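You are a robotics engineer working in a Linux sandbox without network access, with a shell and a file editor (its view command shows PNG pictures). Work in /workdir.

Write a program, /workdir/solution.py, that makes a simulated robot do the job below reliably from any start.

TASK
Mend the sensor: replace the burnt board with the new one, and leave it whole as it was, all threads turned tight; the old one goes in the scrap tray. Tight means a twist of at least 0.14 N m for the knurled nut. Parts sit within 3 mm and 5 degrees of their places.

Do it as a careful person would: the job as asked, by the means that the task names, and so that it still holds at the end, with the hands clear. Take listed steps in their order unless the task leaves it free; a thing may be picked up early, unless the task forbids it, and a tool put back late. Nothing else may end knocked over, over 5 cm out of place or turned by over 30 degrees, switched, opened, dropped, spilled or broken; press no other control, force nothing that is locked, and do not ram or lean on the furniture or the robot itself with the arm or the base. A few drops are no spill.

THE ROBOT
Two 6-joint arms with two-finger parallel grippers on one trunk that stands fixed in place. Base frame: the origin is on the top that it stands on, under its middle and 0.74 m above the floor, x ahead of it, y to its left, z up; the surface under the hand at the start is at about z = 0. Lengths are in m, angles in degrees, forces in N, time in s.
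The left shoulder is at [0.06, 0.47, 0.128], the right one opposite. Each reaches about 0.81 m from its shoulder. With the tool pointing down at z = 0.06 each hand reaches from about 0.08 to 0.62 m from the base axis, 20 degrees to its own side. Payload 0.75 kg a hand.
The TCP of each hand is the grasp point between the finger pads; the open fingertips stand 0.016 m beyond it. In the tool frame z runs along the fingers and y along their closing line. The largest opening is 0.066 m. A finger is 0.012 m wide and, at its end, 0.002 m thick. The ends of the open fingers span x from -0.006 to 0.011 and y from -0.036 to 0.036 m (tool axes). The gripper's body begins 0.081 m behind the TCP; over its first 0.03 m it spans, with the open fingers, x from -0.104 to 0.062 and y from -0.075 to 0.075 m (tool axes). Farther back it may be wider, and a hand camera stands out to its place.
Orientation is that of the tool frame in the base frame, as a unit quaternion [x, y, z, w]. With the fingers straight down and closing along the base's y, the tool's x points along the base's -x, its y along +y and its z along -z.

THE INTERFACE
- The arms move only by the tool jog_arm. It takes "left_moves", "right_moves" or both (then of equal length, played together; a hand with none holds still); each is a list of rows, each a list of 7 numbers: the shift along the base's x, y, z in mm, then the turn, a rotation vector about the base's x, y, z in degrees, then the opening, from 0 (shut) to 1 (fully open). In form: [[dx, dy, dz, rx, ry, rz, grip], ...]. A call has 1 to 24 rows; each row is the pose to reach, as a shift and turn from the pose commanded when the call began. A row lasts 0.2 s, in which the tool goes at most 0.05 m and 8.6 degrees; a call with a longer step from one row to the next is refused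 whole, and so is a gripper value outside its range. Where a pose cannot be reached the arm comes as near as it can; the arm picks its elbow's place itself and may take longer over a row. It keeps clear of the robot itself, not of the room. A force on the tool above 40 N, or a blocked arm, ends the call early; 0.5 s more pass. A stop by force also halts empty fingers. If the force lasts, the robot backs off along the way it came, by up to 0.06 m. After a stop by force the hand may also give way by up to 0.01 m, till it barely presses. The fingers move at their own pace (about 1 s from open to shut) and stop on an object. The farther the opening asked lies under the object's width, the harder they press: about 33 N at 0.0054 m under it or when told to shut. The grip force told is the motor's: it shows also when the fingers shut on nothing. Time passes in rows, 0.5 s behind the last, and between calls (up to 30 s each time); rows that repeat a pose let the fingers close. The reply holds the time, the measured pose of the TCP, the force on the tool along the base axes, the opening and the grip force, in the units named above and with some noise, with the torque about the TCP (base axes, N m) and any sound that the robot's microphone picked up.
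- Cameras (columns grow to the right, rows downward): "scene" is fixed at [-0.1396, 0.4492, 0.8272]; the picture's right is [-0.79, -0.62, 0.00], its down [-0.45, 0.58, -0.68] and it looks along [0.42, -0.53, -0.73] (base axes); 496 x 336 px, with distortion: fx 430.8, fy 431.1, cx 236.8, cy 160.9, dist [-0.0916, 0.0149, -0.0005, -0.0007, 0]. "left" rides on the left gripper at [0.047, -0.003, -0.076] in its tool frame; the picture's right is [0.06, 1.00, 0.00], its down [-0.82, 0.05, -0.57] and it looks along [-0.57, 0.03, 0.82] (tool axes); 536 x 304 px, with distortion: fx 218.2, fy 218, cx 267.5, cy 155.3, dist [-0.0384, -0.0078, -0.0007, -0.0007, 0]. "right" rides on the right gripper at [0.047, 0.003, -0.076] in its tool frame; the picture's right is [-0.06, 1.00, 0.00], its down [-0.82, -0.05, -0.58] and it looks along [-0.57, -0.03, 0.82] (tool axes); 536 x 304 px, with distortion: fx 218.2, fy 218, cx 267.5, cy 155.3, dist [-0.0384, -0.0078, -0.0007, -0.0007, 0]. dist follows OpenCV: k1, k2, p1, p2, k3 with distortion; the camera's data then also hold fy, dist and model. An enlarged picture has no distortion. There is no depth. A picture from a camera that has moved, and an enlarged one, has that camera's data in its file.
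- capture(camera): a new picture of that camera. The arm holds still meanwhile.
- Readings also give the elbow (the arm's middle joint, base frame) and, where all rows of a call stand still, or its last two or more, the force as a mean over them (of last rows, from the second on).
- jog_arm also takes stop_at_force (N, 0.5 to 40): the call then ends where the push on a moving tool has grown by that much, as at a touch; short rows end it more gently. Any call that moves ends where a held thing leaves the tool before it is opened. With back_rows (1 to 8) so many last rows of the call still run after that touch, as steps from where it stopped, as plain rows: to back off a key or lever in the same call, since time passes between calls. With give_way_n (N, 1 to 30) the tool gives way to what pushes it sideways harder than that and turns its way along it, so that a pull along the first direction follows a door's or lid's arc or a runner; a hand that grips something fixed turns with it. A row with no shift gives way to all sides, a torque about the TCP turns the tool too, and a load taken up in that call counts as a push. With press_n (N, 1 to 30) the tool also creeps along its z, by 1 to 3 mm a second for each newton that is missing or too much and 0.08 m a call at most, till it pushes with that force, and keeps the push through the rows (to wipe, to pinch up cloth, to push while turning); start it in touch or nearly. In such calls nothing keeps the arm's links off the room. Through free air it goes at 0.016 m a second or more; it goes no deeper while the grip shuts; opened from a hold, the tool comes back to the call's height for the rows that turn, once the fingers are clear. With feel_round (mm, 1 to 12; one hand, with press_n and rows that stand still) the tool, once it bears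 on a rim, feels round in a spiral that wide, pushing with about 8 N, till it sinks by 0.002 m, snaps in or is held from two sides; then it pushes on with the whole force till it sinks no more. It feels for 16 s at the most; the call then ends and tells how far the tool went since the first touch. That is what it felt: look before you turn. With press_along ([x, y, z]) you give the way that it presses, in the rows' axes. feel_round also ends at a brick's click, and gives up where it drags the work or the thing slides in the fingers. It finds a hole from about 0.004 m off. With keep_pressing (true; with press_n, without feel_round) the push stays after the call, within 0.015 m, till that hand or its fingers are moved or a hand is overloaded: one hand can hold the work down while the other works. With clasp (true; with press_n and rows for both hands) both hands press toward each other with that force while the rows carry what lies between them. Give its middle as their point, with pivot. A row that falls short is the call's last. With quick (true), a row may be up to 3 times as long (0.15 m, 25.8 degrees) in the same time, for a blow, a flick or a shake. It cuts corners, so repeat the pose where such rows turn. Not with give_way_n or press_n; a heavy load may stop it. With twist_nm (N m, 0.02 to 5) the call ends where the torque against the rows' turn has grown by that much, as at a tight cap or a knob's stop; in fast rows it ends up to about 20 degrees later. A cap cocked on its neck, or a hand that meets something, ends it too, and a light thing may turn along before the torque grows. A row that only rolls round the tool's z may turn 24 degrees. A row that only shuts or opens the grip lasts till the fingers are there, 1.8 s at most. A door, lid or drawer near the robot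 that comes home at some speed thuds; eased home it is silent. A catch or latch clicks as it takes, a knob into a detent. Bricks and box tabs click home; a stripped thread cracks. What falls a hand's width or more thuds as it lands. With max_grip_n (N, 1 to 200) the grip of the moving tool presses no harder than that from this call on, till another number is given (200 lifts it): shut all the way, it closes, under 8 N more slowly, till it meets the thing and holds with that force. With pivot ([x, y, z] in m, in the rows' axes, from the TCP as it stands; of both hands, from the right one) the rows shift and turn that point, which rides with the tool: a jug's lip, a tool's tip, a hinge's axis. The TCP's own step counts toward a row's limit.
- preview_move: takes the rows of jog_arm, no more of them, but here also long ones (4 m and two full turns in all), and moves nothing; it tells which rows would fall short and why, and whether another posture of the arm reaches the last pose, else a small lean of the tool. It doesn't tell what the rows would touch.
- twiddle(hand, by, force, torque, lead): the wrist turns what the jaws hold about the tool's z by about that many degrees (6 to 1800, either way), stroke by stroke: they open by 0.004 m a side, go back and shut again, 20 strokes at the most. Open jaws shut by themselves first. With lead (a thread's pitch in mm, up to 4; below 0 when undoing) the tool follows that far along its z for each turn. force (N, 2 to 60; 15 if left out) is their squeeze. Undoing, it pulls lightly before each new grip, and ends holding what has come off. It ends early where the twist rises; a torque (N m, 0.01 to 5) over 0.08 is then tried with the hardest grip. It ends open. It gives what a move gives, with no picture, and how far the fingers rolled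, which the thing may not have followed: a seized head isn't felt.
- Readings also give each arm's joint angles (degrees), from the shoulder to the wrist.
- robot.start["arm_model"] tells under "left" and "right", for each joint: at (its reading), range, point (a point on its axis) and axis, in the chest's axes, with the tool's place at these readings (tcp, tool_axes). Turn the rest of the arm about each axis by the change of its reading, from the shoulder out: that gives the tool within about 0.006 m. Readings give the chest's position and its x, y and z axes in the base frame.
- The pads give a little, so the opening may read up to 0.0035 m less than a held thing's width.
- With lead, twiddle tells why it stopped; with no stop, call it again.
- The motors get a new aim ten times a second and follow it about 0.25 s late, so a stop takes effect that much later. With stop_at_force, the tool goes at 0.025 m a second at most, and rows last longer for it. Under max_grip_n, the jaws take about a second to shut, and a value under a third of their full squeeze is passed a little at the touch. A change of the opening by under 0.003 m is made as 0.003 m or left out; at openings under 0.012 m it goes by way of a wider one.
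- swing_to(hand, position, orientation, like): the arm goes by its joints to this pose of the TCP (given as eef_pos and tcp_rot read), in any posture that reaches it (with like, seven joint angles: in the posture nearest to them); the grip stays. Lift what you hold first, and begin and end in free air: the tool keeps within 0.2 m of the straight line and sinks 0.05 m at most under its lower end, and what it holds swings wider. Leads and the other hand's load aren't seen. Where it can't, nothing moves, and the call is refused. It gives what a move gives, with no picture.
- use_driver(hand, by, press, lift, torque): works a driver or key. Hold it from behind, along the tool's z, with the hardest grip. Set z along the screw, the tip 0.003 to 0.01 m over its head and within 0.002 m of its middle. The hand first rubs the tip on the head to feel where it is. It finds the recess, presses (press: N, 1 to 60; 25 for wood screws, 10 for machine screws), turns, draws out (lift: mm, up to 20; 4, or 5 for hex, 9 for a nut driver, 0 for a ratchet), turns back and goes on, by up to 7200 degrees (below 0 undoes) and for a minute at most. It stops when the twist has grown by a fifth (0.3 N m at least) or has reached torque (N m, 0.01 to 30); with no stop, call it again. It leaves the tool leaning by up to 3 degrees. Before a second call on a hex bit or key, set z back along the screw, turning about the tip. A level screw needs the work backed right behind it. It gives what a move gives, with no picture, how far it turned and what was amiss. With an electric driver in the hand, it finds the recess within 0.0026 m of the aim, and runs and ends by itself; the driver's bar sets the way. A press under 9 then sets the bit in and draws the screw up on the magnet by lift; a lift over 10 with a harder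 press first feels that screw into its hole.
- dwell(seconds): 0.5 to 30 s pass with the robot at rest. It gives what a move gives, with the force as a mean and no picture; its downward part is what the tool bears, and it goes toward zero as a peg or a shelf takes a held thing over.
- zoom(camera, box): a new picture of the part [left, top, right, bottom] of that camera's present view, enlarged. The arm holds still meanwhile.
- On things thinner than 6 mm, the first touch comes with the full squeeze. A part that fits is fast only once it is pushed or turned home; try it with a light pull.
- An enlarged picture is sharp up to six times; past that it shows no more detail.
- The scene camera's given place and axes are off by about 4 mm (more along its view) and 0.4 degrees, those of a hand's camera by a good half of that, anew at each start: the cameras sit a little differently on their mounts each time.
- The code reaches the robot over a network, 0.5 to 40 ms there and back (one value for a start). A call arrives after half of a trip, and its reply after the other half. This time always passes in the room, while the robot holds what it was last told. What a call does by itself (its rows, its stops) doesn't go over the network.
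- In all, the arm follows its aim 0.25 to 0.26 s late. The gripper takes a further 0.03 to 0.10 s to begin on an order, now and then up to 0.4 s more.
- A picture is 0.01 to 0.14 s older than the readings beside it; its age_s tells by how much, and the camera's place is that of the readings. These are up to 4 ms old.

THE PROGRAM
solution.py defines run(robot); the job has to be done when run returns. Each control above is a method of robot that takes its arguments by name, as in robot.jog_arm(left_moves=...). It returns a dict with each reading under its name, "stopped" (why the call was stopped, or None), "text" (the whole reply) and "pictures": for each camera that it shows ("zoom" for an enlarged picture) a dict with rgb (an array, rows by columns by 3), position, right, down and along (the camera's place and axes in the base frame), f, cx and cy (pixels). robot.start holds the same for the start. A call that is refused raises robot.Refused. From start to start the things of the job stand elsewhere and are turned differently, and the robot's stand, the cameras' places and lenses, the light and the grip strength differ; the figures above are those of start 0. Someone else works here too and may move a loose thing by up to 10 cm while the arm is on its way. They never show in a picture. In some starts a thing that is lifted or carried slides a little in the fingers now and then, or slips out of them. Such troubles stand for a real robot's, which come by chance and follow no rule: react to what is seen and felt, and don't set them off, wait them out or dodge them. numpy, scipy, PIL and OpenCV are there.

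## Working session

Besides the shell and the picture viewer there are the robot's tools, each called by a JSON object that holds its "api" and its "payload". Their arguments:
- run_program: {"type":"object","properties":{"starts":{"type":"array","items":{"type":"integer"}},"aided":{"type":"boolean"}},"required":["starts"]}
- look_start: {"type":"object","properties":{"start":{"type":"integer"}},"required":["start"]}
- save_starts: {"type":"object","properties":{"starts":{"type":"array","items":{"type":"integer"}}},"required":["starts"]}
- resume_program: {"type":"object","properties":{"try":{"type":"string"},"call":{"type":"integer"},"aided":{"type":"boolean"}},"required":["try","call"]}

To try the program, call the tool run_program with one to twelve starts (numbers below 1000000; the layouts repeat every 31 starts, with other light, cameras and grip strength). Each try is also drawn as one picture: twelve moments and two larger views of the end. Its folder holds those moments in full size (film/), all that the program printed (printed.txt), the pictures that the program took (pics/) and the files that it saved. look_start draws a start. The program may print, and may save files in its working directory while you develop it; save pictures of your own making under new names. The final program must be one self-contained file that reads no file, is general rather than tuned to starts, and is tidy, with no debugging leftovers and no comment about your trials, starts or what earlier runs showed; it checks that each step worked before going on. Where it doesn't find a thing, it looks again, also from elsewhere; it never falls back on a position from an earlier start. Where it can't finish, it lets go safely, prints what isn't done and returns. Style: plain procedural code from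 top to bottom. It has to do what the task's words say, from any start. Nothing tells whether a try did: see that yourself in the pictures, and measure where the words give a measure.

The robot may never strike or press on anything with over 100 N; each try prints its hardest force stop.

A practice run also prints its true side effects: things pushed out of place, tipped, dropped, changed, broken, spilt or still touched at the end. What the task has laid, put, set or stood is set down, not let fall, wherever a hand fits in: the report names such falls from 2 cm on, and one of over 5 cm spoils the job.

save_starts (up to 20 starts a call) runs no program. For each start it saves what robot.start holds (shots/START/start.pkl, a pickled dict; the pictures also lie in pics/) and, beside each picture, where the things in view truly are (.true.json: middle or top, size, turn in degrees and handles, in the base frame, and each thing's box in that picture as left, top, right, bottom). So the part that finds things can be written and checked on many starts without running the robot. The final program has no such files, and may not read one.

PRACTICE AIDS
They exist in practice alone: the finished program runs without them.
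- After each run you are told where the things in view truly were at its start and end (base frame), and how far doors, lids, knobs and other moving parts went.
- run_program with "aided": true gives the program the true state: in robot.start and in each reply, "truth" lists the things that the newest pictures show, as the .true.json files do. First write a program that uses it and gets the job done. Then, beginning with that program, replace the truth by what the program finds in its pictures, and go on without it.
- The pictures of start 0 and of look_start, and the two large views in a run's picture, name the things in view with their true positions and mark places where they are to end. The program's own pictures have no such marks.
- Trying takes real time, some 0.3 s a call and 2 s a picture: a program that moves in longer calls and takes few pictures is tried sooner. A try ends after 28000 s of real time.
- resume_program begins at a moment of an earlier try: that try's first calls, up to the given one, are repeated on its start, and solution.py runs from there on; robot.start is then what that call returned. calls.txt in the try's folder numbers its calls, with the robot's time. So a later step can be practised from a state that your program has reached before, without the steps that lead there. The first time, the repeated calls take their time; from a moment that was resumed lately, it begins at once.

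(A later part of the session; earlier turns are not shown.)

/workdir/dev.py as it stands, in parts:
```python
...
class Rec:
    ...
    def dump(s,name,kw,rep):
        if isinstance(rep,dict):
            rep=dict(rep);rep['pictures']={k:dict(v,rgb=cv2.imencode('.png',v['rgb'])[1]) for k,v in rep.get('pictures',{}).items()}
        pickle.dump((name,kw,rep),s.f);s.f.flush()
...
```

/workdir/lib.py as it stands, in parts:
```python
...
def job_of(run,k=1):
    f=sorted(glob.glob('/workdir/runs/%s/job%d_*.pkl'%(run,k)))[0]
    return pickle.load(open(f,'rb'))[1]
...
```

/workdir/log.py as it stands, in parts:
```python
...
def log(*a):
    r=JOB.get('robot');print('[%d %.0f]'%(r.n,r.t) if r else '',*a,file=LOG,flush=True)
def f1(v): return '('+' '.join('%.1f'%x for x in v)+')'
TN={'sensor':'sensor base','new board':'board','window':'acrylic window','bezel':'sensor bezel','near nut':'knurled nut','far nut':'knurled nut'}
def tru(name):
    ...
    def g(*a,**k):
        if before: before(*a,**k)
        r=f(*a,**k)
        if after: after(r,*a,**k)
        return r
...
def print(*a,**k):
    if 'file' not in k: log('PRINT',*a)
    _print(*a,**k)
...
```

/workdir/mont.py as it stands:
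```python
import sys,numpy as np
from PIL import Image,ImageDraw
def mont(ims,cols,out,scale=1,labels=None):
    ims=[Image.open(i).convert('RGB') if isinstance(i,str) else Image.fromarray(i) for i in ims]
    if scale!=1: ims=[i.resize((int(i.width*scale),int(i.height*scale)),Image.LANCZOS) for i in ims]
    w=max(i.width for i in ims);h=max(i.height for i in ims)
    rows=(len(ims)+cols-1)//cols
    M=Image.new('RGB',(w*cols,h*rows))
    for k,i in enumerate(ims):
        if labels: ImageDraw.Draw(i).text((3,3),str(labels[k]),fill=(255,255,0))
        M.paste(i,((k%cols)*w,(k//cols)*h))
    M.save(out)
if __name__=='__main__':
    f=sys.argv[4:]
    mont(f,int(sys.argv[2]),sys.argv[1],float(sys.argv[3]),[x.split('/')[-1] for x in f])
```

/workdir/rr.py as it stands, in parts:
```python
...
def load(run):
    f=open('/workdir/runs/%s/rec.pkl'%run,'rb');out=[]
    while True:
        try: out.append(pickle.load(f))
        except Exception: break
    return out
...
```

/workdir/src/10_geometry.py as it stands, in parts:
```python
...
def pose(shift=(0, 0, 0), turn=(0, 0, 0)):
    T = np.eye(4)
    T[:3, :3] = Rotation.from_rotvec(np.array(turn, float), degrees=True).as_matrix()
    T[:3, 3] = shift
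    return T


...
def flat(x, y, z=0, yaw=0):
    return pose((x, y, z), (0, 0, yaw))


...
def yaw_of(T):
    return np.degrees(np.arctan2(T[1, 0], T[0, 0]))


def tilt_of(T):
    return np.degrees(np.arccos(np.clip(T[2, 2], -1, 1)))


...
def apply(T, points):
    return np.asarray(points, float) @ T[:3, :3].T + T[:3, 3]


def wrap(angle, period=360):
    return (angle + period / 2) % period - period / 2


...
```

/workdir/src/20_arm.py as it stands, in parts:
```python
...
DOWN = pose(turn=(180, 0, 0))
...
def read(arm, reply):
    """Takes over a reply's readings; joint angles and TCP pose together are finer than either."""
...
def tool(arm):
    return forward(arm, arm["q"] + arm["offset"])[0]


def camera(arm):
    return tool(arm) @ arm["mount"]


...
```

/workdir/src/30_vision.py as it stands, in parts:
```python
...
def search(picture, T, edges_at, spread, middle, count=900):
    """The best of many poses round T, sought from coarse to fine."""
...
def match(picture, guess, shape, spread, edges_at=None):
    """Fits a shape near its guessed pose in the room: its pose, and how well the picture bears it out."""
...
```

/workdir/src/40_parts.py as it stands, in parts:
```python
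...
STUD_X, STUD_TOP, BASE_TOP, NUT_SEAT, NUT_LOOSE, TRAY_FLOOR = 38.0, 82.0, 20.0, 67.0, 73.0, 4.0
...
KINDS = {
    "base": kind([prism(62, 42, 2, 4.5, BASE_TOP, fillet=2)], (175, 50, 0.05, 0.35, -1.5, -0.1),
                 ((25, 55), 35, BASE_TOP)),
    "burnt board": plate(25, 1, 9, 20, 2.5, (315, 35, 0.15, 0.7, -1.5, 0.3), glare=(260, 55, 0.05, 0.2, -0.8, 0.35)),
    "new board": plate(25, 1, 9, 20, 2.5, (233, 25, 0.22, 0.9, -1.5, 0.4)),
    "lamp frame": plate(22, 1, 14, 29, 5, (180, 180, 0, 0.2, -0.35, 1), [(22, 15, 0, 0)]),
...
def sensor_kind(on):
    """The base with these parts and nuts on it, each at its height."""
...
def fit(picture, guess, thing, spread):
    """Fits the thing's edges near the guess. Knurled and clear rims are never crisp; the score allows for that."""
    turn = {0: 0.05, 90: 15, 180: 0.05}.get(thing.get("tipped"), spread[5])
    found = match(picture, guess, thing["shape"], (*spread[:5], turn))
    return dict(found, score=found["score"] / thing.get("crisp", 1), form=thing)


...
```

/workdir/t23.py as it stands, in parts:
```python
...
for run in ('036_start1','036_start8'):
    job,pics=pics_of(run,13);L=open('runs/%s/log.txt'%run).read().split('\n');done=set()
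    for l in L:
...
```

```bash
cd /workdir && awk '/STEP 14/,0' runs/045_start1556/log.txt | head -90; sed -n 1,149p src/30_vision.py | grep -n "def \|held"
```

```text
[772 904] STEP 14 fasten far nut
[775 906]    rec 0.78 n701 (-1.2 -0.9 -0.1 0.1 -1.0 0.5) tilt 1.0
[777 908]    rec 0.80 n700 (2.7 -0.0 -0.9 0.1 -0.9 0.1) tilt 0.9
[777 908]  located right sensor (161.6 -41.2 -1.1 34.6) [(161, -39, 0, -145.0, 0)] {'near nut': np.float64(68.2)} 6
[780 910]    rec 0.91 n97 (0.7 -0.3 -0.8) yaw -112 tipped 0
[782 912]    rec 0.89 n95 (0.4 1.0 0.0) yaw -112 tipped 0
[782 912]  located right far nut (192.0 -140.0 -0.8 -111.6) [(192, -17, 67, 131.0, 0), (190, -139, 0, 179.0, 0)]  6
[782 912]   down (192.7 -138.2 18.2) open 42
[784 915]   settle True (0.9 0.5 0.1 0.2 0.0 0.0)
[785 916]   go z2 (1.7 0.9 0.3 0.1 -0.1 0.1) F(0.0 1.2 3.4) Tz0.04 w41.8 
[786 917]   settle True (-0.4 0.2 -0.0 -0.2 0.3 -0.2)
[788 919]   shut far nut (191.5 -138.2 17.9) F(-1.4 -1.6 0.9) Tz-0.02 w17.7 
[789 920]   go z17 (0.4 0.2 0.4 -0.0 -0.0 0.1) F(-0.9 0.8 -5.7) Tz-0.05 w17.7 
[792 923]    rec 0.84 n373 (1.3 0.6 2.0 0.1 -0.5 -0.5) tilt 0.5
[792 923]  glanced sensor
[795 925]    rec 0.58 n60 (-0.5 0.3 0.8 0.5 0.9 -0.0) tilt 1.0
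[795 925]   grasp True (0.9 0.3 -17.9 0.7 1.3 0.2) [(192, -17, 67, 131.0, 0), (130, -60, 97, 147.0, 0)] [(161, -39, 0, -145.0, 0)]
[797 928]   settle True (0.4 -0.0 -0.3 -0.2 -0.3 0.0)
[797 928]   from (131.8 -61.7 102.5)
[799 931]   swing 91.8 (132.7 -63.3 99.0) F(-2.0 -10.7 18.9) Tz0.02 w17.7 
[800 931]    rec 0.82 n62 (0.0 0.1 0.3 -0.4 0.3 -0.0) tilt 0.4
[800 931]   grasp True (0.9 0.3 -17.6 0.3 1.6 0.2) [(192, -17, 67, 131.0, 0), (130, -63, 82, 147.0, 1)] [(161, -39, 0, -145.0, 0)]
[801 932]   go z93 (-0.7 -1.0 0.2 -0.2 0.0 0.1) F(-0.1 0.8 -5.3) Tz0.00 w17.7 
[803 933]    rec 0.54 n62 (0.0 -0.1 0.0 -0.2 -0.0 0.0) tilt 0.3
[803 933]   grasp True (1.0 0.3 -17.5 0.1 1.6 0.2) [(192, -17, 67, 131.0, 0), (128, -62, 96, 147.0, 2)] [(161, -39, 0, -145.0, 0)]
[809 938]   settle True (0.4 0.1 0.2 -0.0 0.3 -0.3)
[809 938]   from (131.8 -61.4 102.7)
[811 941]   swing 91.4 (131.3 -61.8 98.4) F(-0.2 -3.4 17.7) Tz0.08 w17.7 
[812 941]    rec 0.79 n63 (-0.1 -0.0 0.5 0.0 1.7 0.0) tilt 1.0
[812 941]   grasp True (0.9 0.3 -17.1 0.1 3.3 0.2) [(192, -17, 67, 131.0, 0), (128, -61, 82, 147.0, 0)] [(161, -39, 0, -145.0, 0)]
[813 943]   go z92 (0.4 0.7 0.5 0.0 -0.1 -0.0) F(0.1 1.0 -5.9) Tz-0.04 w17.7 
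[815 943]    rec 0.59 n63 (0.1 0.0 0.1 0.1 -0.2 0.0) tilt 0.1
[815 943]   grasp True (1.0 0.3 -17.0 0.2 3.1 0.2) [(192, -17, 67, 131.0, 0), (127, -62, 95, 147.0, 1)] [(161, -39, 0, -145.0, 0)]
[818 946]   settle True (-0.3 0.1 -0.5 -0.2 0.5 0.1)
[818 946]   from (130.5 -61.8 101.2)
[820 949]   swing 90.8 (128.7 -63.3 94.8) F(0.6 -3.5 19.1) Tz0.06 w17.7 
[821 949]    rec 0.52 n64 (0.9 -0.1 0.9 -0.5 4.8 0.0) tilt 3.6
[821 949]   grasp True (2.0 0.2 -16.2 -0.3 7.9 0.2) [(192, -17, 67, 131.0, 0), (125, -63, 77, 146.0, 16)] [(161, -39, 0, -145.0, 0)]
[822 951]   go z92 (0.2 0.3 0.4 -0.1 -0.1 0.3) F(-0.3 0.7 -5.1) Tz0.02 w17.7 
[824 952]    rec 0.71 n64 (0.8 -0.1 3.5 0.4 4.0 0.0) tilt 4.2
[824 952]   grasp True (3.3 0.1 -12.8 0.2 11.9 0.2) [(192, -17, 67, 131.0, 0), (130, -60, 95, 146.0, 19)] [(161, -39, 0, -145.0, 0)]
[827 955]   settle True (0.5 0.1 0.4 -0.3 0.0 -0.1)
[827 955]   from (136.7 -58.2 97.2)
[829 958]   swing 85.8 (140.1 -57.0 84.1) F(-0.1 -3.8 9.1) Tz-0.01 w17.4 
[830 958]    rec 0.35 n69 (0.1 -1.8 -0.8 0.1 1.4 -0.0) tilt 1.2
[830 958]    rec 0.34 n56 (-9.8 0.1 0.6 0.2 16.2 0.0) tilt 15.4
[830 958]    rec 0.76 n59 (-2.9 0.3 1.2 -0.6 -51.2 -0.0) tilt 52.0
[830 958]   grasp True (0.7 0.5 -11.1 -0.4 -39.3 0.2) [(192, -17, 67, 131.0, 0), (139, -55, 67, 137.0, 53)] [(161, -39, 0, -145.0, 0)]
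[831 960]   go z87 (0.2 0.8 -2.5 -0.2 -0.1 -0.2) F(0.4 0.6 -5.2) Tz-0.04 w17.4 
[833 962]    rec 0.99 n61 (-0.4 0.0 -0.1 0.0 0.0 -0.0) tilt 0.7
[833 962]   grasp True (0.5 0.5 -11.4 -0.3 -39.3 0.2) [(192, -17, 67, 131.0, 0), (126, -65, 96, 146.0, 2)] [(161, -39, 0, -145.0, 0)]
[835 964]   settle True (-0.4 -0.1 -0.7 0.2 -0.2 0.1)
[835 964]   from (124.7 -66.9 93.3)
[837 968]   swing 83.1 (125.2 -65.3 88.7) F(0.1 -11.3 20.1) Tz0.07 w15.8 
[838 968]    rec 0.88 n55 (-0.1 0.1 1.5 -0.0 0.4 -0.0) tilt 1.6
[838 968]   grasp True (-0.5 0.5 -10.3 -0.4 -38.9 0.2) [(192, -17, 67, 131.0, 0), (124, -63, 82, 147.0, 1)] [(161, -39, 0, -145.0, 0)]
[839 969]   go z84 (0.5 0.1 -0.6 -0.0 -0.4 0.4) F(0.2 0.4 -6.2) Tz0.15 w15.8 
[841 970]    rec 1.01 n55 (0.2 -0.1 0.1 -0.1 0.1 0.0) tilt 0.6
[841 970]   grasp True (-0.4 0.4 -10.1 -0.5 -38.8 0.1) [(192, -17, 67, 131.0, 0), (122, -62, 95, 146.0, 1)] [(161, -39, 0, -145.0, 0)]
[850 977]   settle True (-0.2 -0.3 0.3 0.1 0.2 -0.1)
[850 977]   from (123.7 -65.0 92.9)
[852 980]   swing 81.5 (126.4 -59.7 88.5) F(-1.2 -11.1 16.9) Tz0.03 w15.8 
[853 980]    rec 0.91 n55 (0.0 0.0 0.1 0.1 0.1 -0.0) tilt 1.0
[853 980]   grasp True (-0.5 0.4 -10.0 -0.4 -38.7 0.1) [(192, -17, 67, 131.0, 0), (125, -57, 82, 146.0, 1)] [(161, -39, 0, -145.0, 0)]
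[854 981]   go z83 (1.1 1.7 0.9 0.1 -0.1 0.2) F(-0.3 1.4 -4.6) Tz0.00 w15.8 
[854 981] PRINT Trying again: the far nut does not go onto the studs
[856 984]   go z105 (1.0 2.0 0.6 0.0 -0.5 0.1) F(-0.1 0.2 -5.0) Tz0.12 w15.8 
[856 984]  spot far nut (250.0 -100.0 -117.2)
[859 987]    rec 0.91 n55 (0.1 -0.0 -0.0 0.1 -0.2 -0.0) tilt 0.2
[859 987]   grasp True (-0.4 0.4 -10.0 -0.3 -38.9 0.2) [(192, -17, 67, 131.0, 0), (246, -104, 40, 174.0, 1)] [(161, -39, 0, -145.0, 0)]
[861 993]   go z-10 (4.3 3.9 13.5 1.9 -1.2 -1.1) F(-1.9 -11.1 23.1) Tz0.06 w15.8 
[861 993] PRINT Trying again: the far nut met something where it was to be set down
[863 998]   go z105 (-3.6 1.5 -1.3 0.6 1.1 0.3) F(1.0 0.1 -6.4) Tz-0.01 w15.8 
[863 998]  spot far nut (280.0 -10.0 -115.5)
[864 999]   go z105 (-6.6 1.2 -5.2 0.4 1.2 0.5) F(-2.6 -5.4 -1.5) Tz0.01 w15.8 
[866 1000]    rec 0.83 n55 (0.0 -0.1 0.0 0.1 0.1 0.0) tilt 0.2
[866 1000]   grasp True (-0.4 0.4 -9.9 -0.2 -38.8 0.2) [(192, -17, 67, 131.0, 0), (275, -11, 42, 175.0, 1)] [(161, -39, 0, -145.0, 0)]
[868 1004]   go z-10 (3.1 4.1 16.6 2.2 -0.5 -0.9) F(-6.0 -11.2 24.7) Tz1.01 w15.8 
[868 1004] PRINT Trying again: the far nut met something where it was to be set down
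[870 1009]   go z105 (-2.9 -0.1 -5.7 -0.9 0.1 1.1) F(0.3 1.9 -4.9) Tz0.03 w15.8 
[870 1009]  spot far nut (90.0 -180.0 -95.9)
[871 1011] PRINT Trying again: a place is out of the right arm's reach
[873 1013]   go z112 (0.2 -0.8 0.9 -0.3 -0.1 0.4) F(-1.3 1.6 -5.7) Tz-0.04 w15.8 
[873 1013]  spot far nut (90.0 -180.0 -95.9)
[873 1013] PRINT Trying again: a place is out of the right arm's reach
[875 1015]   go z118 (-1.3 0.4 -0.3 -0.2 -0.2 0.6) F(-0.8 0.3 -5.4) Tz0.01 w15.8 
[875 1015]  spot far nut (90.0 -180.0 -95.9)
[875 1015] PRINT Trying again: a place is out of the right arm's reach
[877 1017]   go z122 (-0.1 0.9 0.0 -0.0 -0.1 0.5) F(-1.5 0.9 -5.7) Tz-0.03 w15.8 
[877 1017]  spot far nut (90.0 -180.0 -95.9)
3:def given_camera(picture):
7:def project(picture, points):
19:def inside(picture, pixels, margin=0):
25:def sample(image, pixels):
30:def take(arm, points=None):
44:    picture.update(pose=camera(arm), q=arm["q"], mount=arm["mount"], width=arm["width"], held=arm["held"],
49:def behind_hand(picture, points):
64:def outline(a, b, r, step):
82:def prism(a, b, r, low, high, x=0.0, holes=(), fillet=0.0, rims=(1, 0), lay=np.eye(4)):
97:def lifted(shape, dz, dx=0.0):
102:def behind(shape, points, eye):
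120:def edges(picture, T, shape):
145:    held = picture.get("held")
146:    if held and not picture.get("of_held"):
147:        to_held = inv(held["grasp"]) @ picture["mount"]
148:        keep &= ~behind(held["form"]["shape"], apply(to_held, seen), to_held[:3, 3])
```

```bash
cd /workdir && sed -n 1,149p src/30_vision.py; cat t11.py rr.py
```

```text
# ---------------------------------------------------------------- pictures

def given_camera(picture):
    return frame([picture["right"], picture["down"], picture["along"]], picture["position"])


def project(picture, points):
    """Pixels of points given in the camera's frame."""
    depth = np.maximum(points[..., 2], 1e-3)
    x, y = np.clip(points[..., 0] / depth, -1.6, 1.6), np.clip(points[..., 1] / depth, -1.2, 1.2)
    if picture.get("dist") is not None:
        k1, k2, p1, p2, k3 = picture["dist"]
        r = np.minimum(x * x + y * y, 2.8)
        s = 1 + r * (k1 + r * (k2 + r * k3))
        x, y = x * s + 2 * p1 * x * y + p2 * (r + 2 * x * x), y * s + p1 * (r + 2 * y * y) + 2 * p2 * x * y
    return np.stack([picture["cx"] + picture["f"] * x, picture["cy"] + picture.get("fy", picture["f"]) * y], -1)


def inside(picture, pixels, margin=0):
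    rows, columns = picture["rgb"].shape[:2]
    u, v = pixels[..., 0], pixels[..., 1]
    return (u >= margin) & (u <= columns - 1 - margin) & (v >= margin) & (v <= rows - 1 - margin)


def sample(image, pixels):
    pixels = pixels.astype(np.float32)
    return cv2.remap(image, pixels[..., 0], pixels[..., 1], cv2.INTER_LINEAR, borderMode=cv2.BORDER_REPLICATE)


def take(arm, points=None):
    """A picture by the hand's camera, enlarged about these points of the room if there are any."""
    robot, side = arm["robot"], arm["side"]
    if points is None:
        picture = dict(robot.capture(camera=side)["pictures"][side])
    else:
        whole = arm["lens"]
        rows, columns = whole["rgb"].shape[:2]
        pixels = project(whole, apply(inv(camera(arm)), points))
        low, high = pixels.min(0) - 8, pixels.max(0) + 8
        half = np.clip(max((high - low) / (columns, rows)), 1 / 6, 1) * np.array([columns, rows]) / 2
        middle = np.clip((low + high) / 2, half, (columns, rows) - half)
        box = [int(round(value)) for value in (*(middle - half), *(middle + half))]
        picture = dict(robot.zoom(camera=side, box=box)["pictures"]["zoom"])
    picture.update(pose=camera(arm), q=arm["q"], mount=arm["mount"], width=arm["width"], held=arm["held"],
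                   table=arm["table"])
    return picture


def behind_hand(picture, points):
    """Which points (camera frame) are hidden by the fingers or by what they hold."""
    if "mount" not in picture:
        return np.zeros(points.shape[:-1], bool)
    eye, points = picture["mount"][:3, 3], apply(picture["mount"], points)
    hidden = np.zeros(points.shape[:-1], bool)
    for back in np.r_[0:12:1.5, 12:62:3]:
        share = (TIP - back - eye[2]) / np.maximum(points[..., 2] - eye[2], 1e-3)
        x, y = (eye[k] + share * (points[..., k] - eye[k]) for k in (0, 1))
        out = abs(y) - picture["width"] / 2
        hidden |= ((share < 1) & (x < 9.8 + 0.21 * back) & (x > -2.8 - 0.13 * back) & (out > -0.7)
                   & (out < (2.5 + 0.47 * back if back < 32 else 80)))
    return hidden


def outline(a, b, r, step):
    """Points and outward normals round a rounded rectangle."""
    points, normals = [], []
    for k, corner in enumerate(((1, 1), (-1, 1), (-1, -1), (1, -1))):
        out = np.round([np.cos(k * np.pi / 2), np.sin(k * np.pi / 2)])
        across, along = (a, b - r) if k % 2 == 0 else (b, a - r)
        count = int(2 * along / step)
        for i in range(count):
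            points.append(out * across + np.array([-out[1], out[0]]) * along * ((2 * i + 1) / count - 1))
            normals.append(out)
        count = int(round(r * np.pi / 2 / step))
        for i in range(count):
            angle = (k + (i + 0.5) / count) * np.pi / 2
            normals.append(np.array([np.cos(angle), np.sin(angle)]))
            points.append(np.multiply(corner, (a - r, b - r)) + r * normals[-1])
    return np.array(points), np.array(normals)


def prism(a, b, r, low, high, x=0.0, holes=(), fillet=0.0, rims=(1, 0), lay=np.eye(4)):
    """A rounded block with holes (a, b, r, x), upright in the frame lay; rims names its top (1) and bottom (0)."""
    loops = [(a - fillet, b - fillet, max(r - fillet, 0), 0, 1)] + [(*hole, -1) for hole in holes]
    points, normals, tops = [np.zeros((0, 3))], [np.zeros((0, 3))], [np.zeros(0, bool)]
    for la, lb, lr, lx, sign in loops:
        p, n = outline(la, lb, lr, min(1.6, la / 3.5))
        for top in rims:
            points.append(np.c_[p + (x + lx, 0), np.full(len(p), high - fillet if top else low + fillet)])
            normals.append(np.c_[sign * n, np.zeros(len(p))])
            tops.append(np.full(len(p), bool(top)))
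    return dict(a=a, b=b, r=r, low=low, high=high, x=x, holes=holes, fillet=fillet, lay=lay,
                upright=a == b == r and len(rims) > 0,
                points=np.vstack(points), normals=np.vstack(normals), tops=np.concatenate(tops))


def lifted(shape, dz, dx=0.0):
    return [dict(s, low=s["low"] + dz, high=s["high"] + dz, x=s["x"] + dx, points=s["points"] + (dx, 0, dz))
            for s in shape]


def behind(shape, points, eye):
    """Which points are hidden from the eye by the shape."""
    hidden, ray = np.zeros(len(points), bool), eye - points
    ray = np.where(abs(ray) < 1e-6, 1e-6, ray)
    for s in shape:
        skin = 0.1 + 0.4 * s["fillet"]
        box = np.array([(s["x"] - s["a"], -s["b"], s["low"] + skin), (s["x"] + s["a"], s["b"], s["high"] - skin)])
        walls = (box[:, None] - points) / ray
        enter, leave = walls.min(0).max(1).clip(0, 1), walls.max(0).min(1).clip(0, 1)
        share = enter[:, None] + (leave - enter)[:, None] * np.linspace(0, 1, 6)
        x, y = points[:, :1] + share * ray[:, :1] - s["x"], points[:, 1:2] + share * ray[:, 1:2]
        within = box_distance(x, y, s["a"], s["b"], s["r"]) < -skin
        for a, b, r, hx in s["holes"]:
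            within &= box_distance(x - hx, y, a, b, r) > skin
        hidden |= within.any(1) & (leave > enter)
    return hidden


def edges(picture, T, shape):
    """Points and tangents of the edges that the picture shows of a shape at T (camera frame)."""
    lay = shape[0]["lay"]
    eye = inv(T @ lay)[:3, 3]
    points, tangents = [], []
    for s in shape:
        p, n = s["points"], s["normals"]
        along = np.cross((0, 0, 1.0), n)
        side_on = ((eye - p) * n).sum(1) > 0
        if s["fillet"]:
            out = np.cross(along, eye - p)
            p = p + s["fillet"] * out / norm(out, axis=1)[:, None] * np.sign((out * n).sum(1))[:, None]
        face_on = np.where(s["tops"], eye[2] > s["high"], eye[2] < s["low"])
        keep = side_on != face_on if s["fillet"] else side_on | face_on
        points.append(p[keep])
        tangents.append(along[keep])
        away = eye[:2] - (s["x"], 0)
        if s["upright"] and norm(away) > 3 * s["r"]:
            z = np.arange(s["low"] + 1, s["high"] - 0.5, 1.6)
            for angle in np.arctan2(away[1], away[0]) + np.array([1, -1]) * np.arccos(s["r"] / norm(away)):
                points.append(np.c_[np.tile((s["x"] + s["r"] * np.cos(angle), s["r"] * np.sin(angle)), (len(z), 1)), z])
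                tangents.append(np.tile((0, 0, 1.0), (len(z), 1)))
    points, tangents = np.vstack(points), np.vstack(tangents)
    seen = apply(T @ lay, points)
    keep = inside(picture, project(picture, seen), 3) & ~behind(shape, points, eye) & ~behind_hand(picture, seen)
    held = picture.get("held")
    if held and not picture.get("of_held"):
        to_held = inv(held["grasp"]) @ picture["mount"]
        keep &= ~behind(held["form"]["shape"], apply(to_held, seen), to_held[:3, 3])
    return apply(lay, points[keep]), tangents[keep] @ lay[:3, :3].T
from lib import *
import sys
run=sys.argv[1];R=rr.load(run)
ks=[int(a) for a in sys.argv[2:]]
mont([rr.pic(R[k][2])['rgb'] for k in ks],3,'m.png',0.9,ks)
import pickle,sys,numpy as np,cv2
np.set_printoptions(precision=2,suppress=True,linewidth=220)
def load(run):
    f=open('/workdir/runs/%s/rec.pkl'%run,'rb');out=[]
    while True:
        try: out.append(pickle.load(f))
        except Exception: break
    return out
def pic(rep):
    p=dict(list(rep['pictures'].values())[0]);p['rgb']=cv2.imdecode(p['rgb'],1);return p
if __name__=='__main__':
    R=load(sys.argv[1]);a,b=int(sys.argv[2]),int(sys.argv[3])
    for k,(n,kw,rep) in list(enumerate(R))[a:b+1]:
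        h='left' if 'left_moves' in kw or kw.get('hand')=='left' or n=='start' else 'right'
        if isinstance(rep,str) or h+'_eef_pos' not in rep: print(k,n,rep if isinstance(rep,str) else '');continue
        rows=np.array(kw.get(h+'_moves',[[0]]))
        print(k,h[0],len(rows),rows[-1],np.array(rep[h+'_eef_pos'])*1000,np.array(rep[h+'_joint angles'])[[0,1,3,4,5,6]],rep[h+'_wrist_force'],[l for l in rep['text'].split('\n') if not l.startswith(('left_','right_','chest','time_s'))])
```

```bash
cd /workdir && cat > t21.py <<'EOF'
from lib import *
import re,sys,os
from multiprocessing import Pool
def one(run):
    L=open('runs/%s/log.txt'%run).read().split('\n');out=[]
    R=rr.load(run)
    step=None;S=None;want=False
    for l in L:
        m=re.match(r'\[(\d+) \d+\] STEP (\d+) \w+ (.*)',l)
        if m: step=int(m[2]);name=m[3];job=None
        m=re.search(r'located (\w+) sensor \(([^)]*)\)',l)
        if m: S=flat(*map(float,m[2].split()))
        if 'glanced sensor' in l: want=True
        m=re.match(r'\[(\d+) \d+\]   grasp True \(([^)]*)\)',l)
        if m and want and step in(8,9,10,11,12,13,14):
            want=False;k=int(m[1]);g=np.array(m[2].split(),float)
            job=job_of(run,step+1);on=dict(job_of(run,step)['on']);nm=name.replace(' sensor','')
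            on.pop(nm,None)
            n,kw,rep=R[k];arm=job['arms'][kw['camera']=='right']
            for j in range(k-3,k+1):
                if not isinstance(R[j][2],str) and arm['side']+'_eef_pos' in R[j][2]: read(arm,R[j][2])
            grasp=DOWN@pose(g[:3],g[3:])
            p=rr.pic(rep);p.update(pose=camera(arm),q=arm['q'],mount=arm['mount'],width=arm['width'],held=dict(form=KINDS[nm],grasp=grasp),table=arm['table'])
            f=fit(p,S,sensor_kind(on),(2.5,2.5,2,0.8,0.8,2))
            x=KINDS[nm]['x'];part=(tool(arm)@grasp)[:3,3]
            tr=rep['truth'];ts=[t for t in tr if t['name']=='sensor base']
            TN={'new board':'board','window':'acrylic window','bezel':'sensor bezel','near nut':'knurled nut','far nut':'knurled nut'}
            tn=[t for t in tr if t['name']==TN.get(nm,nm)]
            if not ts or not tn: continue
            tn=max(tn,key=lambda t:t['centre'][2]);ts=ts[0]
            yaw=ts['yaw']+180*(abs(wrap(ts['yaw']-yaw_of(S)))>90)
            tstud=apply(flat(1000*ts['centre'][0],1000*ts['centre'][1],0,yaw),(x,0,0))[:2]
            true=tstud-1000*np.array(tn['centre'][:2])
            Rm=tool(arm)[:2,:2]
            blind=(apply(S,(x,0,STUD_TOP))-part)[:2]-true;sight=(apply(f['pose'],(x,0,STUD_TOP))-part)[:2]-true
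            out.append((run,step,k,f['score'],f['points'],*(Rm.T@blind),*(Rm.T@sight),apply(f['pose'],(x,0,STUD_TOP))[2]-82,tilt_of(f['pose'])))
    return out
runs=[os.path.basename(r) for r in sorted(glob.glob('runs/04[245]_start*'))]
def safe(r):
    try: return one(r)
    except Exception as e: print(r,repr(e));return []
with Pool(4) as P: O=sum(P.map(safe,runs),[])
pickle.dump(O,open('tmp/o21.pkl','wb'))
for s in range(8,15):
    A=np.array([o[3:] for o in O if o[1]==s])
    print(s,len(A),'score',np.percentile(A[:,0],[0,10,50]),'pts',A[:,1].min(),'blind',A[:,2:4].mean(0),A[:,2:4].std(0),'max %.1f'%norm(A[:,2:4],axis=1).max(),'sight',A[:,4:6].mean(0),A[:,4:6].std(0),'max %.1f'%norm(A[:,4:6],axis=1).max())
for o in O:
    if o[1]>12: print(o[:3],np.array(o[3:]))
EOF
nproc; time timeout 550 python3 t21.py
```

```text
2
045_start1556 IndexError('list index out of range')
8 35 score [0.   0.39 0.56] pts 0.0 blind [-0.25  0.05] [0.73 0.54] max 1.8 sight [-0.2   0.17] [0.91 0.71] max 2.2
9 34 score [0.49 0.54 0.65] pts 179.0 blind [-0.33  0.25] [0.65 0.54] max 1.5 sight [-0.96  0.01] [1.26 0.81] max 4.9
10 34 score [0.4  0.52 0.71] pts 15.0 blind [-0.09  0.14] [0.8 0.7] max 1.7 sight [0.23 0.13] [0.75 0.67] max 2.2
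11 34 score [0.53 0.59 0.69] pts 21.0 blind [-0.17  0.17] [0.71 0.74] max 2.2 sight [-0.7   0.01] [0.86 1.2 ] max 4.0
12 34 score [0.33 0.49 0.62] pts 58.0 blind [-0.12  0.03] [0.61 0.74] max 2.0 sight [-0.42 -0.13] [0.9  0.63] max 2.6
13 35 score [0.73 0.77 0.82] pts 275.0 blind [0.52 0.  ] [0.69 0.74] max 2.2 sight [ 0.43 -0.1 ] [0.71 0.74] max 2.4
14 35 score [0.72 0.75 0.81] pts 280.0 blind [0.71 0.23] [0.63 0.88] max 2.9 sight [0.35 0.07] [0.84 0.74] max 2.8
('042_start626', 13, 672) [  0.87 280.     0.55   0.34   0.64   0.08   0.61   0.05]
('042_start626', 14, 822) [  0.79 349.     0.16  -0.41  -0.22  -0.06  -1.43   1.36]
('042_start930', 13, 674) [  0.78 388.     1.34  -0.7    1.69  -0.73  -0.03   1.46]
('042_start930', 14, 817) [  0.84 303.     0.82   1.42   1.09   0.41   0.26   0.18]
('042_start932', 13, 642) [  0.82 304.     0.81   1.11  -0.1    0.29  -2.85   1.15]
('042_start932', 14, 788) [  0.78 369.     0.39   0.65  -0.05   0.43  -0.34   0.92]
('042_start933', 13, 650) [  0.77 354.     0.38  -0.5    0.9   -0.61  -0.31   1.46]
('042_start933', 14, 790) [  0.86 298.     1.14  -0.03   1.35  -0.32   0.73   0.55]
('042_start935', 13, 637) [  0.87 288.     0.03   0.72  -0.07   0.5    0.37   0.32]
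('042_start935', 14, 771) [  0.78 372.    -0.07   0.39  -0.74   0.56  -0.72   0.15]
('042_start939', 13, 609) [  0.79 383.     0.01   0.55  -0.09  -0.07   0.29   0.08]
('042_start939', 14, 748) [  0.87 295.     1.27   1.24   0.36   0.81  -0.09   0.56]
('042_start942', 13, 611) [  0.79 352.     0.7   -0.84   0.85  -0.72  -0.73   1.03]
('042_start942', 14, 752) [  0.87 288.     1.04   1.76   0.9    0.67   0.21   0.48]
('042_start946', 13, 611) [  0.82 331.     0.49  -0.17   0.73  -0.01  -0.17   0.88]
('042_start946', 14, 758) [  0.85 301.     0.84   0.68   0.28  -0.1    0.04   0.47]
('042_start949', 13, 603) [  0.73 366.     0.23  -0.05  -0.06   0.25  -2.77   1.31]
('042_start949', 14, 751) [  0.81 297.     1.78   2.22   2.33   1.02  -1.29   0.25]
('042_start954', 13, 591) [  0.8  384.     0.74  -0.9    0.76  -0.63  -0.67   1.33]
('042_start954', 14, 745) [  0.85 296.     0.06  -0.08   0.14   0.12   0.29   0.56]
('042_start957', 13, 726) [  0.83 297.    -0.47  -1.23  -0.24  -2.35  -0.16   0.93]
('042_start957', 14, 881) [  0.8  383.     0.87  -0.64   0.5   -0.64  -1.89   0.75]
('044_start1241', 13, 641) [  0.82 360.    -1.36  -0.14  -1.57  -0.04  -2.34   1.83]
('044_start1241', 14, 783) [  0.87 284.     0.54   0.39   0.16   1.     0.72   0.68]
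('044_start1244', 13, 652) [  0.81 296.     0.42   1.08  -0.06   1.2    0.5    1.17]
('044_start1244', 14, 919) [  0.81 311.     0.79  -1.7    1.29  -2.46  -1.5    0.74]
('044_start1247', 13, 706) [  0.82 340.     0.71   1.46   0.66   1.39   0.73   0.29]
('044_start1247', 14, 857) [  0.87 280.     0.47  -0.48  -0.09   0.17   1.01   0.33]
('044_start1251', 13, 645) [  0.86 289.    -0.12  -0.32  -0.77   0.09   0.16   1.05]
('044_start1251', 14, 786) [  0.78 377.     0.34   0.28   0.02   0.08  -0.29   0.09]
('044_start1253', 13, 606) [  0.86 291.     0.82  -2.07   0.38  -1.18  -0.75   1.09]
('044_start1253', 14, 761) [  0.83 367.    -0.15   0.22  -0.25   0.27  -0.09   0.21]
('044_start1254', 13, 611) [  0.81 317.     0.47  -1.04   0.14  -1.16   0.26   0.72]
('044_start1254', 14, 768) [  0.81 383.    -0.74  -1.2   -0.81  -0.64  -2.96   0.82]
('044_start1255', 13, 740) [  0.81 362.     0.08  -0.43  -0.11  -0.61  -0.24   0.65]
('044_start1255', 14, 913) [  0.87 290.     0.44   0.06  -0.62  -0.69   0.82   0.56]
('044_start1257', 13, 582) [  0.81 380.     0.76   0.31   0.47   0.69   0.05   0.69]
('044_start1257', 14, 717) [  0.87 293.     1.4    1.13   0.56   0.52   0.3    0.88]
('044_start1258', 13, 677) [  0.88 277.     0.95  -0.26   0.75  -0.26   1.16   0.55]
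('044_start1258', 13, 781) [  0.81 287.     1.    -0.03   0.99  -0.09   1.11   0.69]
('044_start1258', 14, 958) [  0.74 377.     0.96  -0.43   0.82   0.26  -1.64   1.3 ]
('044_start1266', 13, 603) [  0.81 299.     0.93   0.73   0.79   0.51  -0.55   0.58]
('044_start1266', 14, 763) [  0.79 352.     0.59   0.27   0.4    0.62  -0.35   0.68]
('044_start1268', 13, 668) [  0.82 379.     0.74  -0.31   0.86  -0.71  -2.73   1.47]
('044_start1268', 14, 808) [  0.82 310.     0.91  -0.87   0.42  -1.07   0.72   0.94]
('044_start1270', 13, 655) [  0.83 295.     1.72   0.96   1.71   1.23   0.35   0.76]
('044_start1270', 14, 839) [  0.76 346.     2.26  -0.26   1.78  -0.47  -1.51   1.38]
('044_start1270', 14, 878) [  0.76 376.     1.57   0.64   1.74   0.88  -1.25   1.15]
('045_start1550', 13, 685) [  0.82 371.    -0.5    0.78   0.05   0.49  -0.16   0.22]
('045_start1550', 14, 840) [  0.86 306.     0.14   0.74  -0.77   0.37  -0.42   0.91]
('045_start1552', 13, 644) [  0.82 300.     2.07  -0.1    1.76  -1.05  -0.57   1.18]
('045_start1552', 14, 816) [  0.73 369.     1.24  -1.01   1.32  -0.34  -0.79   1.12]
('045_start1553', 13, 618) [  0.83 362.     0.14   0.81   0.23   0.65  -0.59   0.83]
('045_start1553', 14, 801) [  0.78 292.     0.96  -0.39   0.16  -0.04   1.02   0.54]
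('045_start1555', 13, 608) [  0.85 287.    -0.51   0.01  -0.54  -0.57   0.61   0.33]
('045_start1555', 14, 764) [  0.76 384.     0.02   0.14  -0.9    0.22  -1.63   0.54]
('045_start1558', 13, 570) [  0.86 275.     1.69  -0.81   1.23  -0.42   0.82   0.72]
('045_start1558', 14, 766) [  0.73 379.     0.7   -0.44  -0.6    0.04  -1.77   0.81]
('045_start1559', 13, 588) [  0.77 372.     0.84   0.24   0.78  -0.05  -0.28   0.2 ]
('045_start1559', 14, 742) [  0.87 291.     0.5    2.04  -0.29   1.06  -0.01   0.71]
('045_start1560', 13, 622) [  0.78 293.    -0.21   0.57  -0.41   0.13   0.12   1.16]
('045_start1560', 14, 807) [  0.72 336.    -0.38   0.01  -1.27   1.2   -1.19   0.93]
('045_start1562', 13, 651) [  0.74 390.     0.63  -0.17   1.23  -0.4   -0.43   1.2 ]
('045_start1562', 14, 810) [  0.85 289.     1.4    0.98   1.14   0.09   0.1    0.23]
('045_start1566', 13, 653) [  0.76 380.     1.45   0.42   1.12   0.25  -1.33   0.95]
('045_start1566', 14, 813) [  0.86 290.     0.86   0.7    0.6    0.39   0.24   0.17]
('045_start1569', 13, 591) [  0.83 354.     0.18   0.17   0.19   0.19  -0.67   0.48]
('045_start1569', 14, 722) [  0.87 298.     0.06   0.52   0.09  -0.58  -0.91   0.57]
('045_start1570', 13, 646) [  0.82 353.     0.46  -0.16   0.2    0.12   0.25   0.17]
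('045_start1570', 14, 795) [  0.81 298.     1.5   -0.53   1.28  -1.34   0.84   1.04]
real	0m29.408s
user	0m51.396s
sys	0m4.573s
```

```bash
cd /workdir && cat > t22.py <<'EOF'
from lib import *
import re,sys,os
run,step=sys.argv[1],int(sys.argv[2])
L=open('runs/%s/log.txt'%run).read().split('\n');R=rr.load(run);cur=None
for l in L:
    m=re.match(r'\[(\d+) \d+\] STEP (\d+) \w+ (.*)',l)
    if m: cur=int(m[2]);nm=m[3]
    m=re.search(r'located (\w+) sensor \(([^)]*)\)',l)
    if m: S=flat(*map(float,m[2].split()))
    m=re.match(r'\[(\d+) \d+\]   grasp True \(([^)]*)\)',l)
    if m and cur==step:
        k=int(m[1]);g=np.array(m[2].split(),float)
        job=job_of(run,step);on=dict(job['on']);on.pop(nm,None)
        n,kw,rep=R[k];arm=job['arms'][kw['camera']=='right']
        for j in range(k-3,k+1):
            if not isinstance(R[j][2],str) and arm['side']+'_eef_pos' in R[j][2]: read(arm,R[j][2])
        grasp=DOWN@pose(g[:3],g[3:])
        p=rr.pic(rep);p.update(pose=camera(arm),q=arm['q'],mount=arm['mount'],width=arm['width'],held=dict(form=KINDS[nm],grasp=grasp),table=arm['table'])
        x=KINDS[nm]['x'];part=(tool(arm)@grasp)[:3,3]
        if norm(apply(S,(x,0,82))[:2]-part[:2])>20: continue
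        f=fit(p,S,sensor_kind(on),(2.5,2.5,2,0.8,0.8,2))
        tr=rep['truth'];ts=[t for t in tr if t['name']=='sensor base'][0]
        tn=max([t for t in tr if t['name']=='knurled nut'],key=lambda t:t['centre'][2])
        yaw=ts['yaw']+180*(abs(wrap(ts['yaw']-yaw_of(S)))>90)
        tstud=apply(flat(1000*ts['centre'][0],1000*ts['centre'][1],0,yaw),(x,0,0))[:2]
        print(k,'%.2f'%f['score'],'true',tstud-1000*np.array(tn['centre'][:2]),tn['foot_top_z'][0],tn['tilt'],'blind',apply(S,(x,0,82))-part,'sight',apply(f['pose'],(x,0,82))-part,'tilt %.1f'%tilt_of(f['pose']))
EOF
python3 t22.py 045_start1556 14; python3 t22.py 044_start1258 13; grep -c "swing " runs/04[245]_*/log.txt | tr '\n' ' '
```

```text
795 0.75 true [-0.13 -0.8 ] 0.097 0 blind [ -1.75  -0.77 -15.66] sight [ -1.45  -0.92 -16.11] tilt 1.8
800 0.86 true [-0.13  2.2 ] 0.082 1 blind [-1.44  1.58 -0.55] sight [-1.58  1.3  -0.28] tilt 1.8
803 0.77 true [1.87 1.2 ] 0.096 2 blind [  0.28   1.05 -15.08] sight [ -0.29   0.78 -14.81] tilt 1.7
812 0.88 true [1.87 0.2 ] 0.082 0 blind [ 0.19  0.14 -0.41] sight [ 0.12 -0.03 -0.13] tilt 1.8
815 0.82 true [2.87 1.2 ] 0.095 1 blind [  2.17   0.61 -14.09] sight [  1.71   0.33 -13.31] tilt 1.6
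821 0.88 true [4.87 2.2 ] 0.077 16 blind [4.15 2.53 2.12] sight [3.87 1.97 1.96] tilt 1.7
824 0.85 true [-0.13 -0.8 ] 0.095 19 blind [  0.48  -0.02 -19.22] sight [  0.63  -0.49 -18.54] tilt 0.8
830 0.82 true [-9.13 -5.8 ] 0.067 53 blind [-7.49 -3.46  7.44] sight [-7.93 -3.36  9.14] tilt 0.8
833 0.70 true [3.87 4.2 ] 0.096 2 blind [ -1.51   1.19 -15.23] sight [ -0.46   1.06 -13.49] tilt 0.5
838 0.68 true [5.87 2.2 ] 0.082 1 blind [-1.03 -1.03 -0.27] sight [ 0.52 -1.01  0.98] tilt 0.6
841 0.71 true [7.87 1.2 ] 0.095 1 blind [  1.23  -1.17 -13.42] sight [  2.1   -1.5  -11.98] tilt 0.5
853 0.68 true [ 4.87 -3.8 ] 0.082 1 blind [-1.89 -6.54 -0.25] sight [-0.49 -6.78  1.16] tilt 0.7
677 0.88 true [4.4  1.33] 0.094 0 blind [  3.92   0.47 -12.1 ] sight [  4.06   0.61 -11.34] tilt 0.5
682 0.91 true [1.4  0.33] 0.082 1 blind [ 1.26 -1.61 -0.23] sight [ 1.28 -1.66  0.66] tilt 0.6
685 0.82 true [1.4  1.33] 0.094 3 blind [  1.06  -0.76 -12.29] sight [  0.32  -1.61 -11.4 ] tilt 0.7
697 0.89 true [-0.6   2.33] 0.082 1 blind [-1.14  0.55 -0.11] sight [-1.56  0.37  0.58] tilt 0.8
700 0.83 true [0.4  2.33] 0.096 1 blind [  0.68   0.7  -14.24] sight [  0.05   0.24 -13.43] tilt 0.8
708 0.90 true [2.4  2.33] 0.082 1 blind [ 1.87  0.68 -0.47] sight [1.65 0.59 0.22] tilt 0.7
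711 0.76 true [-0.6   0.33] 0.098 1 blind [ -0.66  -0.8  -16.65] sight [ -1.52  -0.99 -15.83] tilt 0.7
717 0.87 true [-1.6   0.33] 0.082 1 blind [-2.15 -0.83 -0.21] sight [-2.34 -1.2   0.63] tilt 0.7
720 0.86 true [-1.6   2.33] 0.091 0 blind [-1.79  1.48 -9.81] sight [-2.07  1.53 -7.82] tilt 0.6
725 0.87 true [-0.6   3.33] 0.082 1 blind [-0.36  2.02 -0.36] sight [-0.33  2.11  0.28] tilt 0.7
728 0.77 true [-1.6  -1.67] 0.097 1 blind [ -1.52  -3.44 -15.07] sight [ -1.67  -2.91 -14.47] tilt 0.5
733 0.89 true [ 0.4  -1.67] 0.082 0 blind [-0.04 -3.16 -0.15] sight [-0.31 -3.49  0.59] tilt 0.7
781 0.81 true [0.4  1.33] 0.095 0 blind [ -0.27   0.59 -12.54] sight [ -0.22   0.56 -12.33] tilt 0.7
787 0.88 true [0.4  2.33] 0.082 2 blind [0.35 0.94 0.36] sight [0.24 0.17 0.46] tilt 0.7
790 0.80 true [ 0.4  -0.67] 0.093 2 blind [ -0.46  -1.58 -11.24] sight [ -0.52  -1.8  -10.85] tilt 0.6
800 0.88 true [0.4  3.33] 0.082 2 blind [-0.61  2.23  0.07] sight [-0.24  1.84  0.24] tilt 0.7
803 0.83 true [1.4  2.33] 0.096 1 blind [  0.62   1.23 -14.67] sight [  0.73   1.01 -14.22] tilt 0.7
810 0.89 true [0.4  0.33] 0.076 1 blind [-0.23 -0.22  6.26] sight [ 0.12 -0.61  6.46] tilt 0.7
runs/042_start626/log.txt:8 runs/042_start930/log.txt:7 runs/042_start932/log.txt:8 runs/042_start933/log.txt:9 runs/042_start935/log.txt:10 runs/042_start937/log.txt:0 runs/042_start939/log.txt:9 runs/042_start942/log.txt:8 runs/042_start946/log.txt:8 runs/042_start949/log.txt:10 runs/042_start954/log.txt:8 runs/042_start957/log.txt:15 runs/044_start1241/log.txt:8 runs/044_start1244/log.txt:9 runs/044_start1247/log.txt:10 runs/044_start1251/log.txt:7 runs/044_start1253/log.txt:7 runs/044_start1254/log.txt:10 runs/044_start1255/log.txt:12 runs/044_start1257/log.txt:8 runs/044_start1258/log.txt:19 runs/044_start1266/log.txt:7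 runs/044_start1268/log.txt:9 runs/044_start1270/log.txt:10 runs/045_start1550/log.txt:9 runs/045_start1552/log.txt:7 runs/045_start1553/log.txt:7 runs/045_start1555/log.txt:7 runs/045_start1556/log.txt:14 runs/045_start1558/log.txt:11 runs/045_start1559/log.txt:9 runs/045_start1560/log.txt:9 runs/045_start1562/log.txt:11 runs/045_start1566/log.txt:7 runs/045_start1569/log.txt:7 runs/045_start1570/log.txt:8 
```

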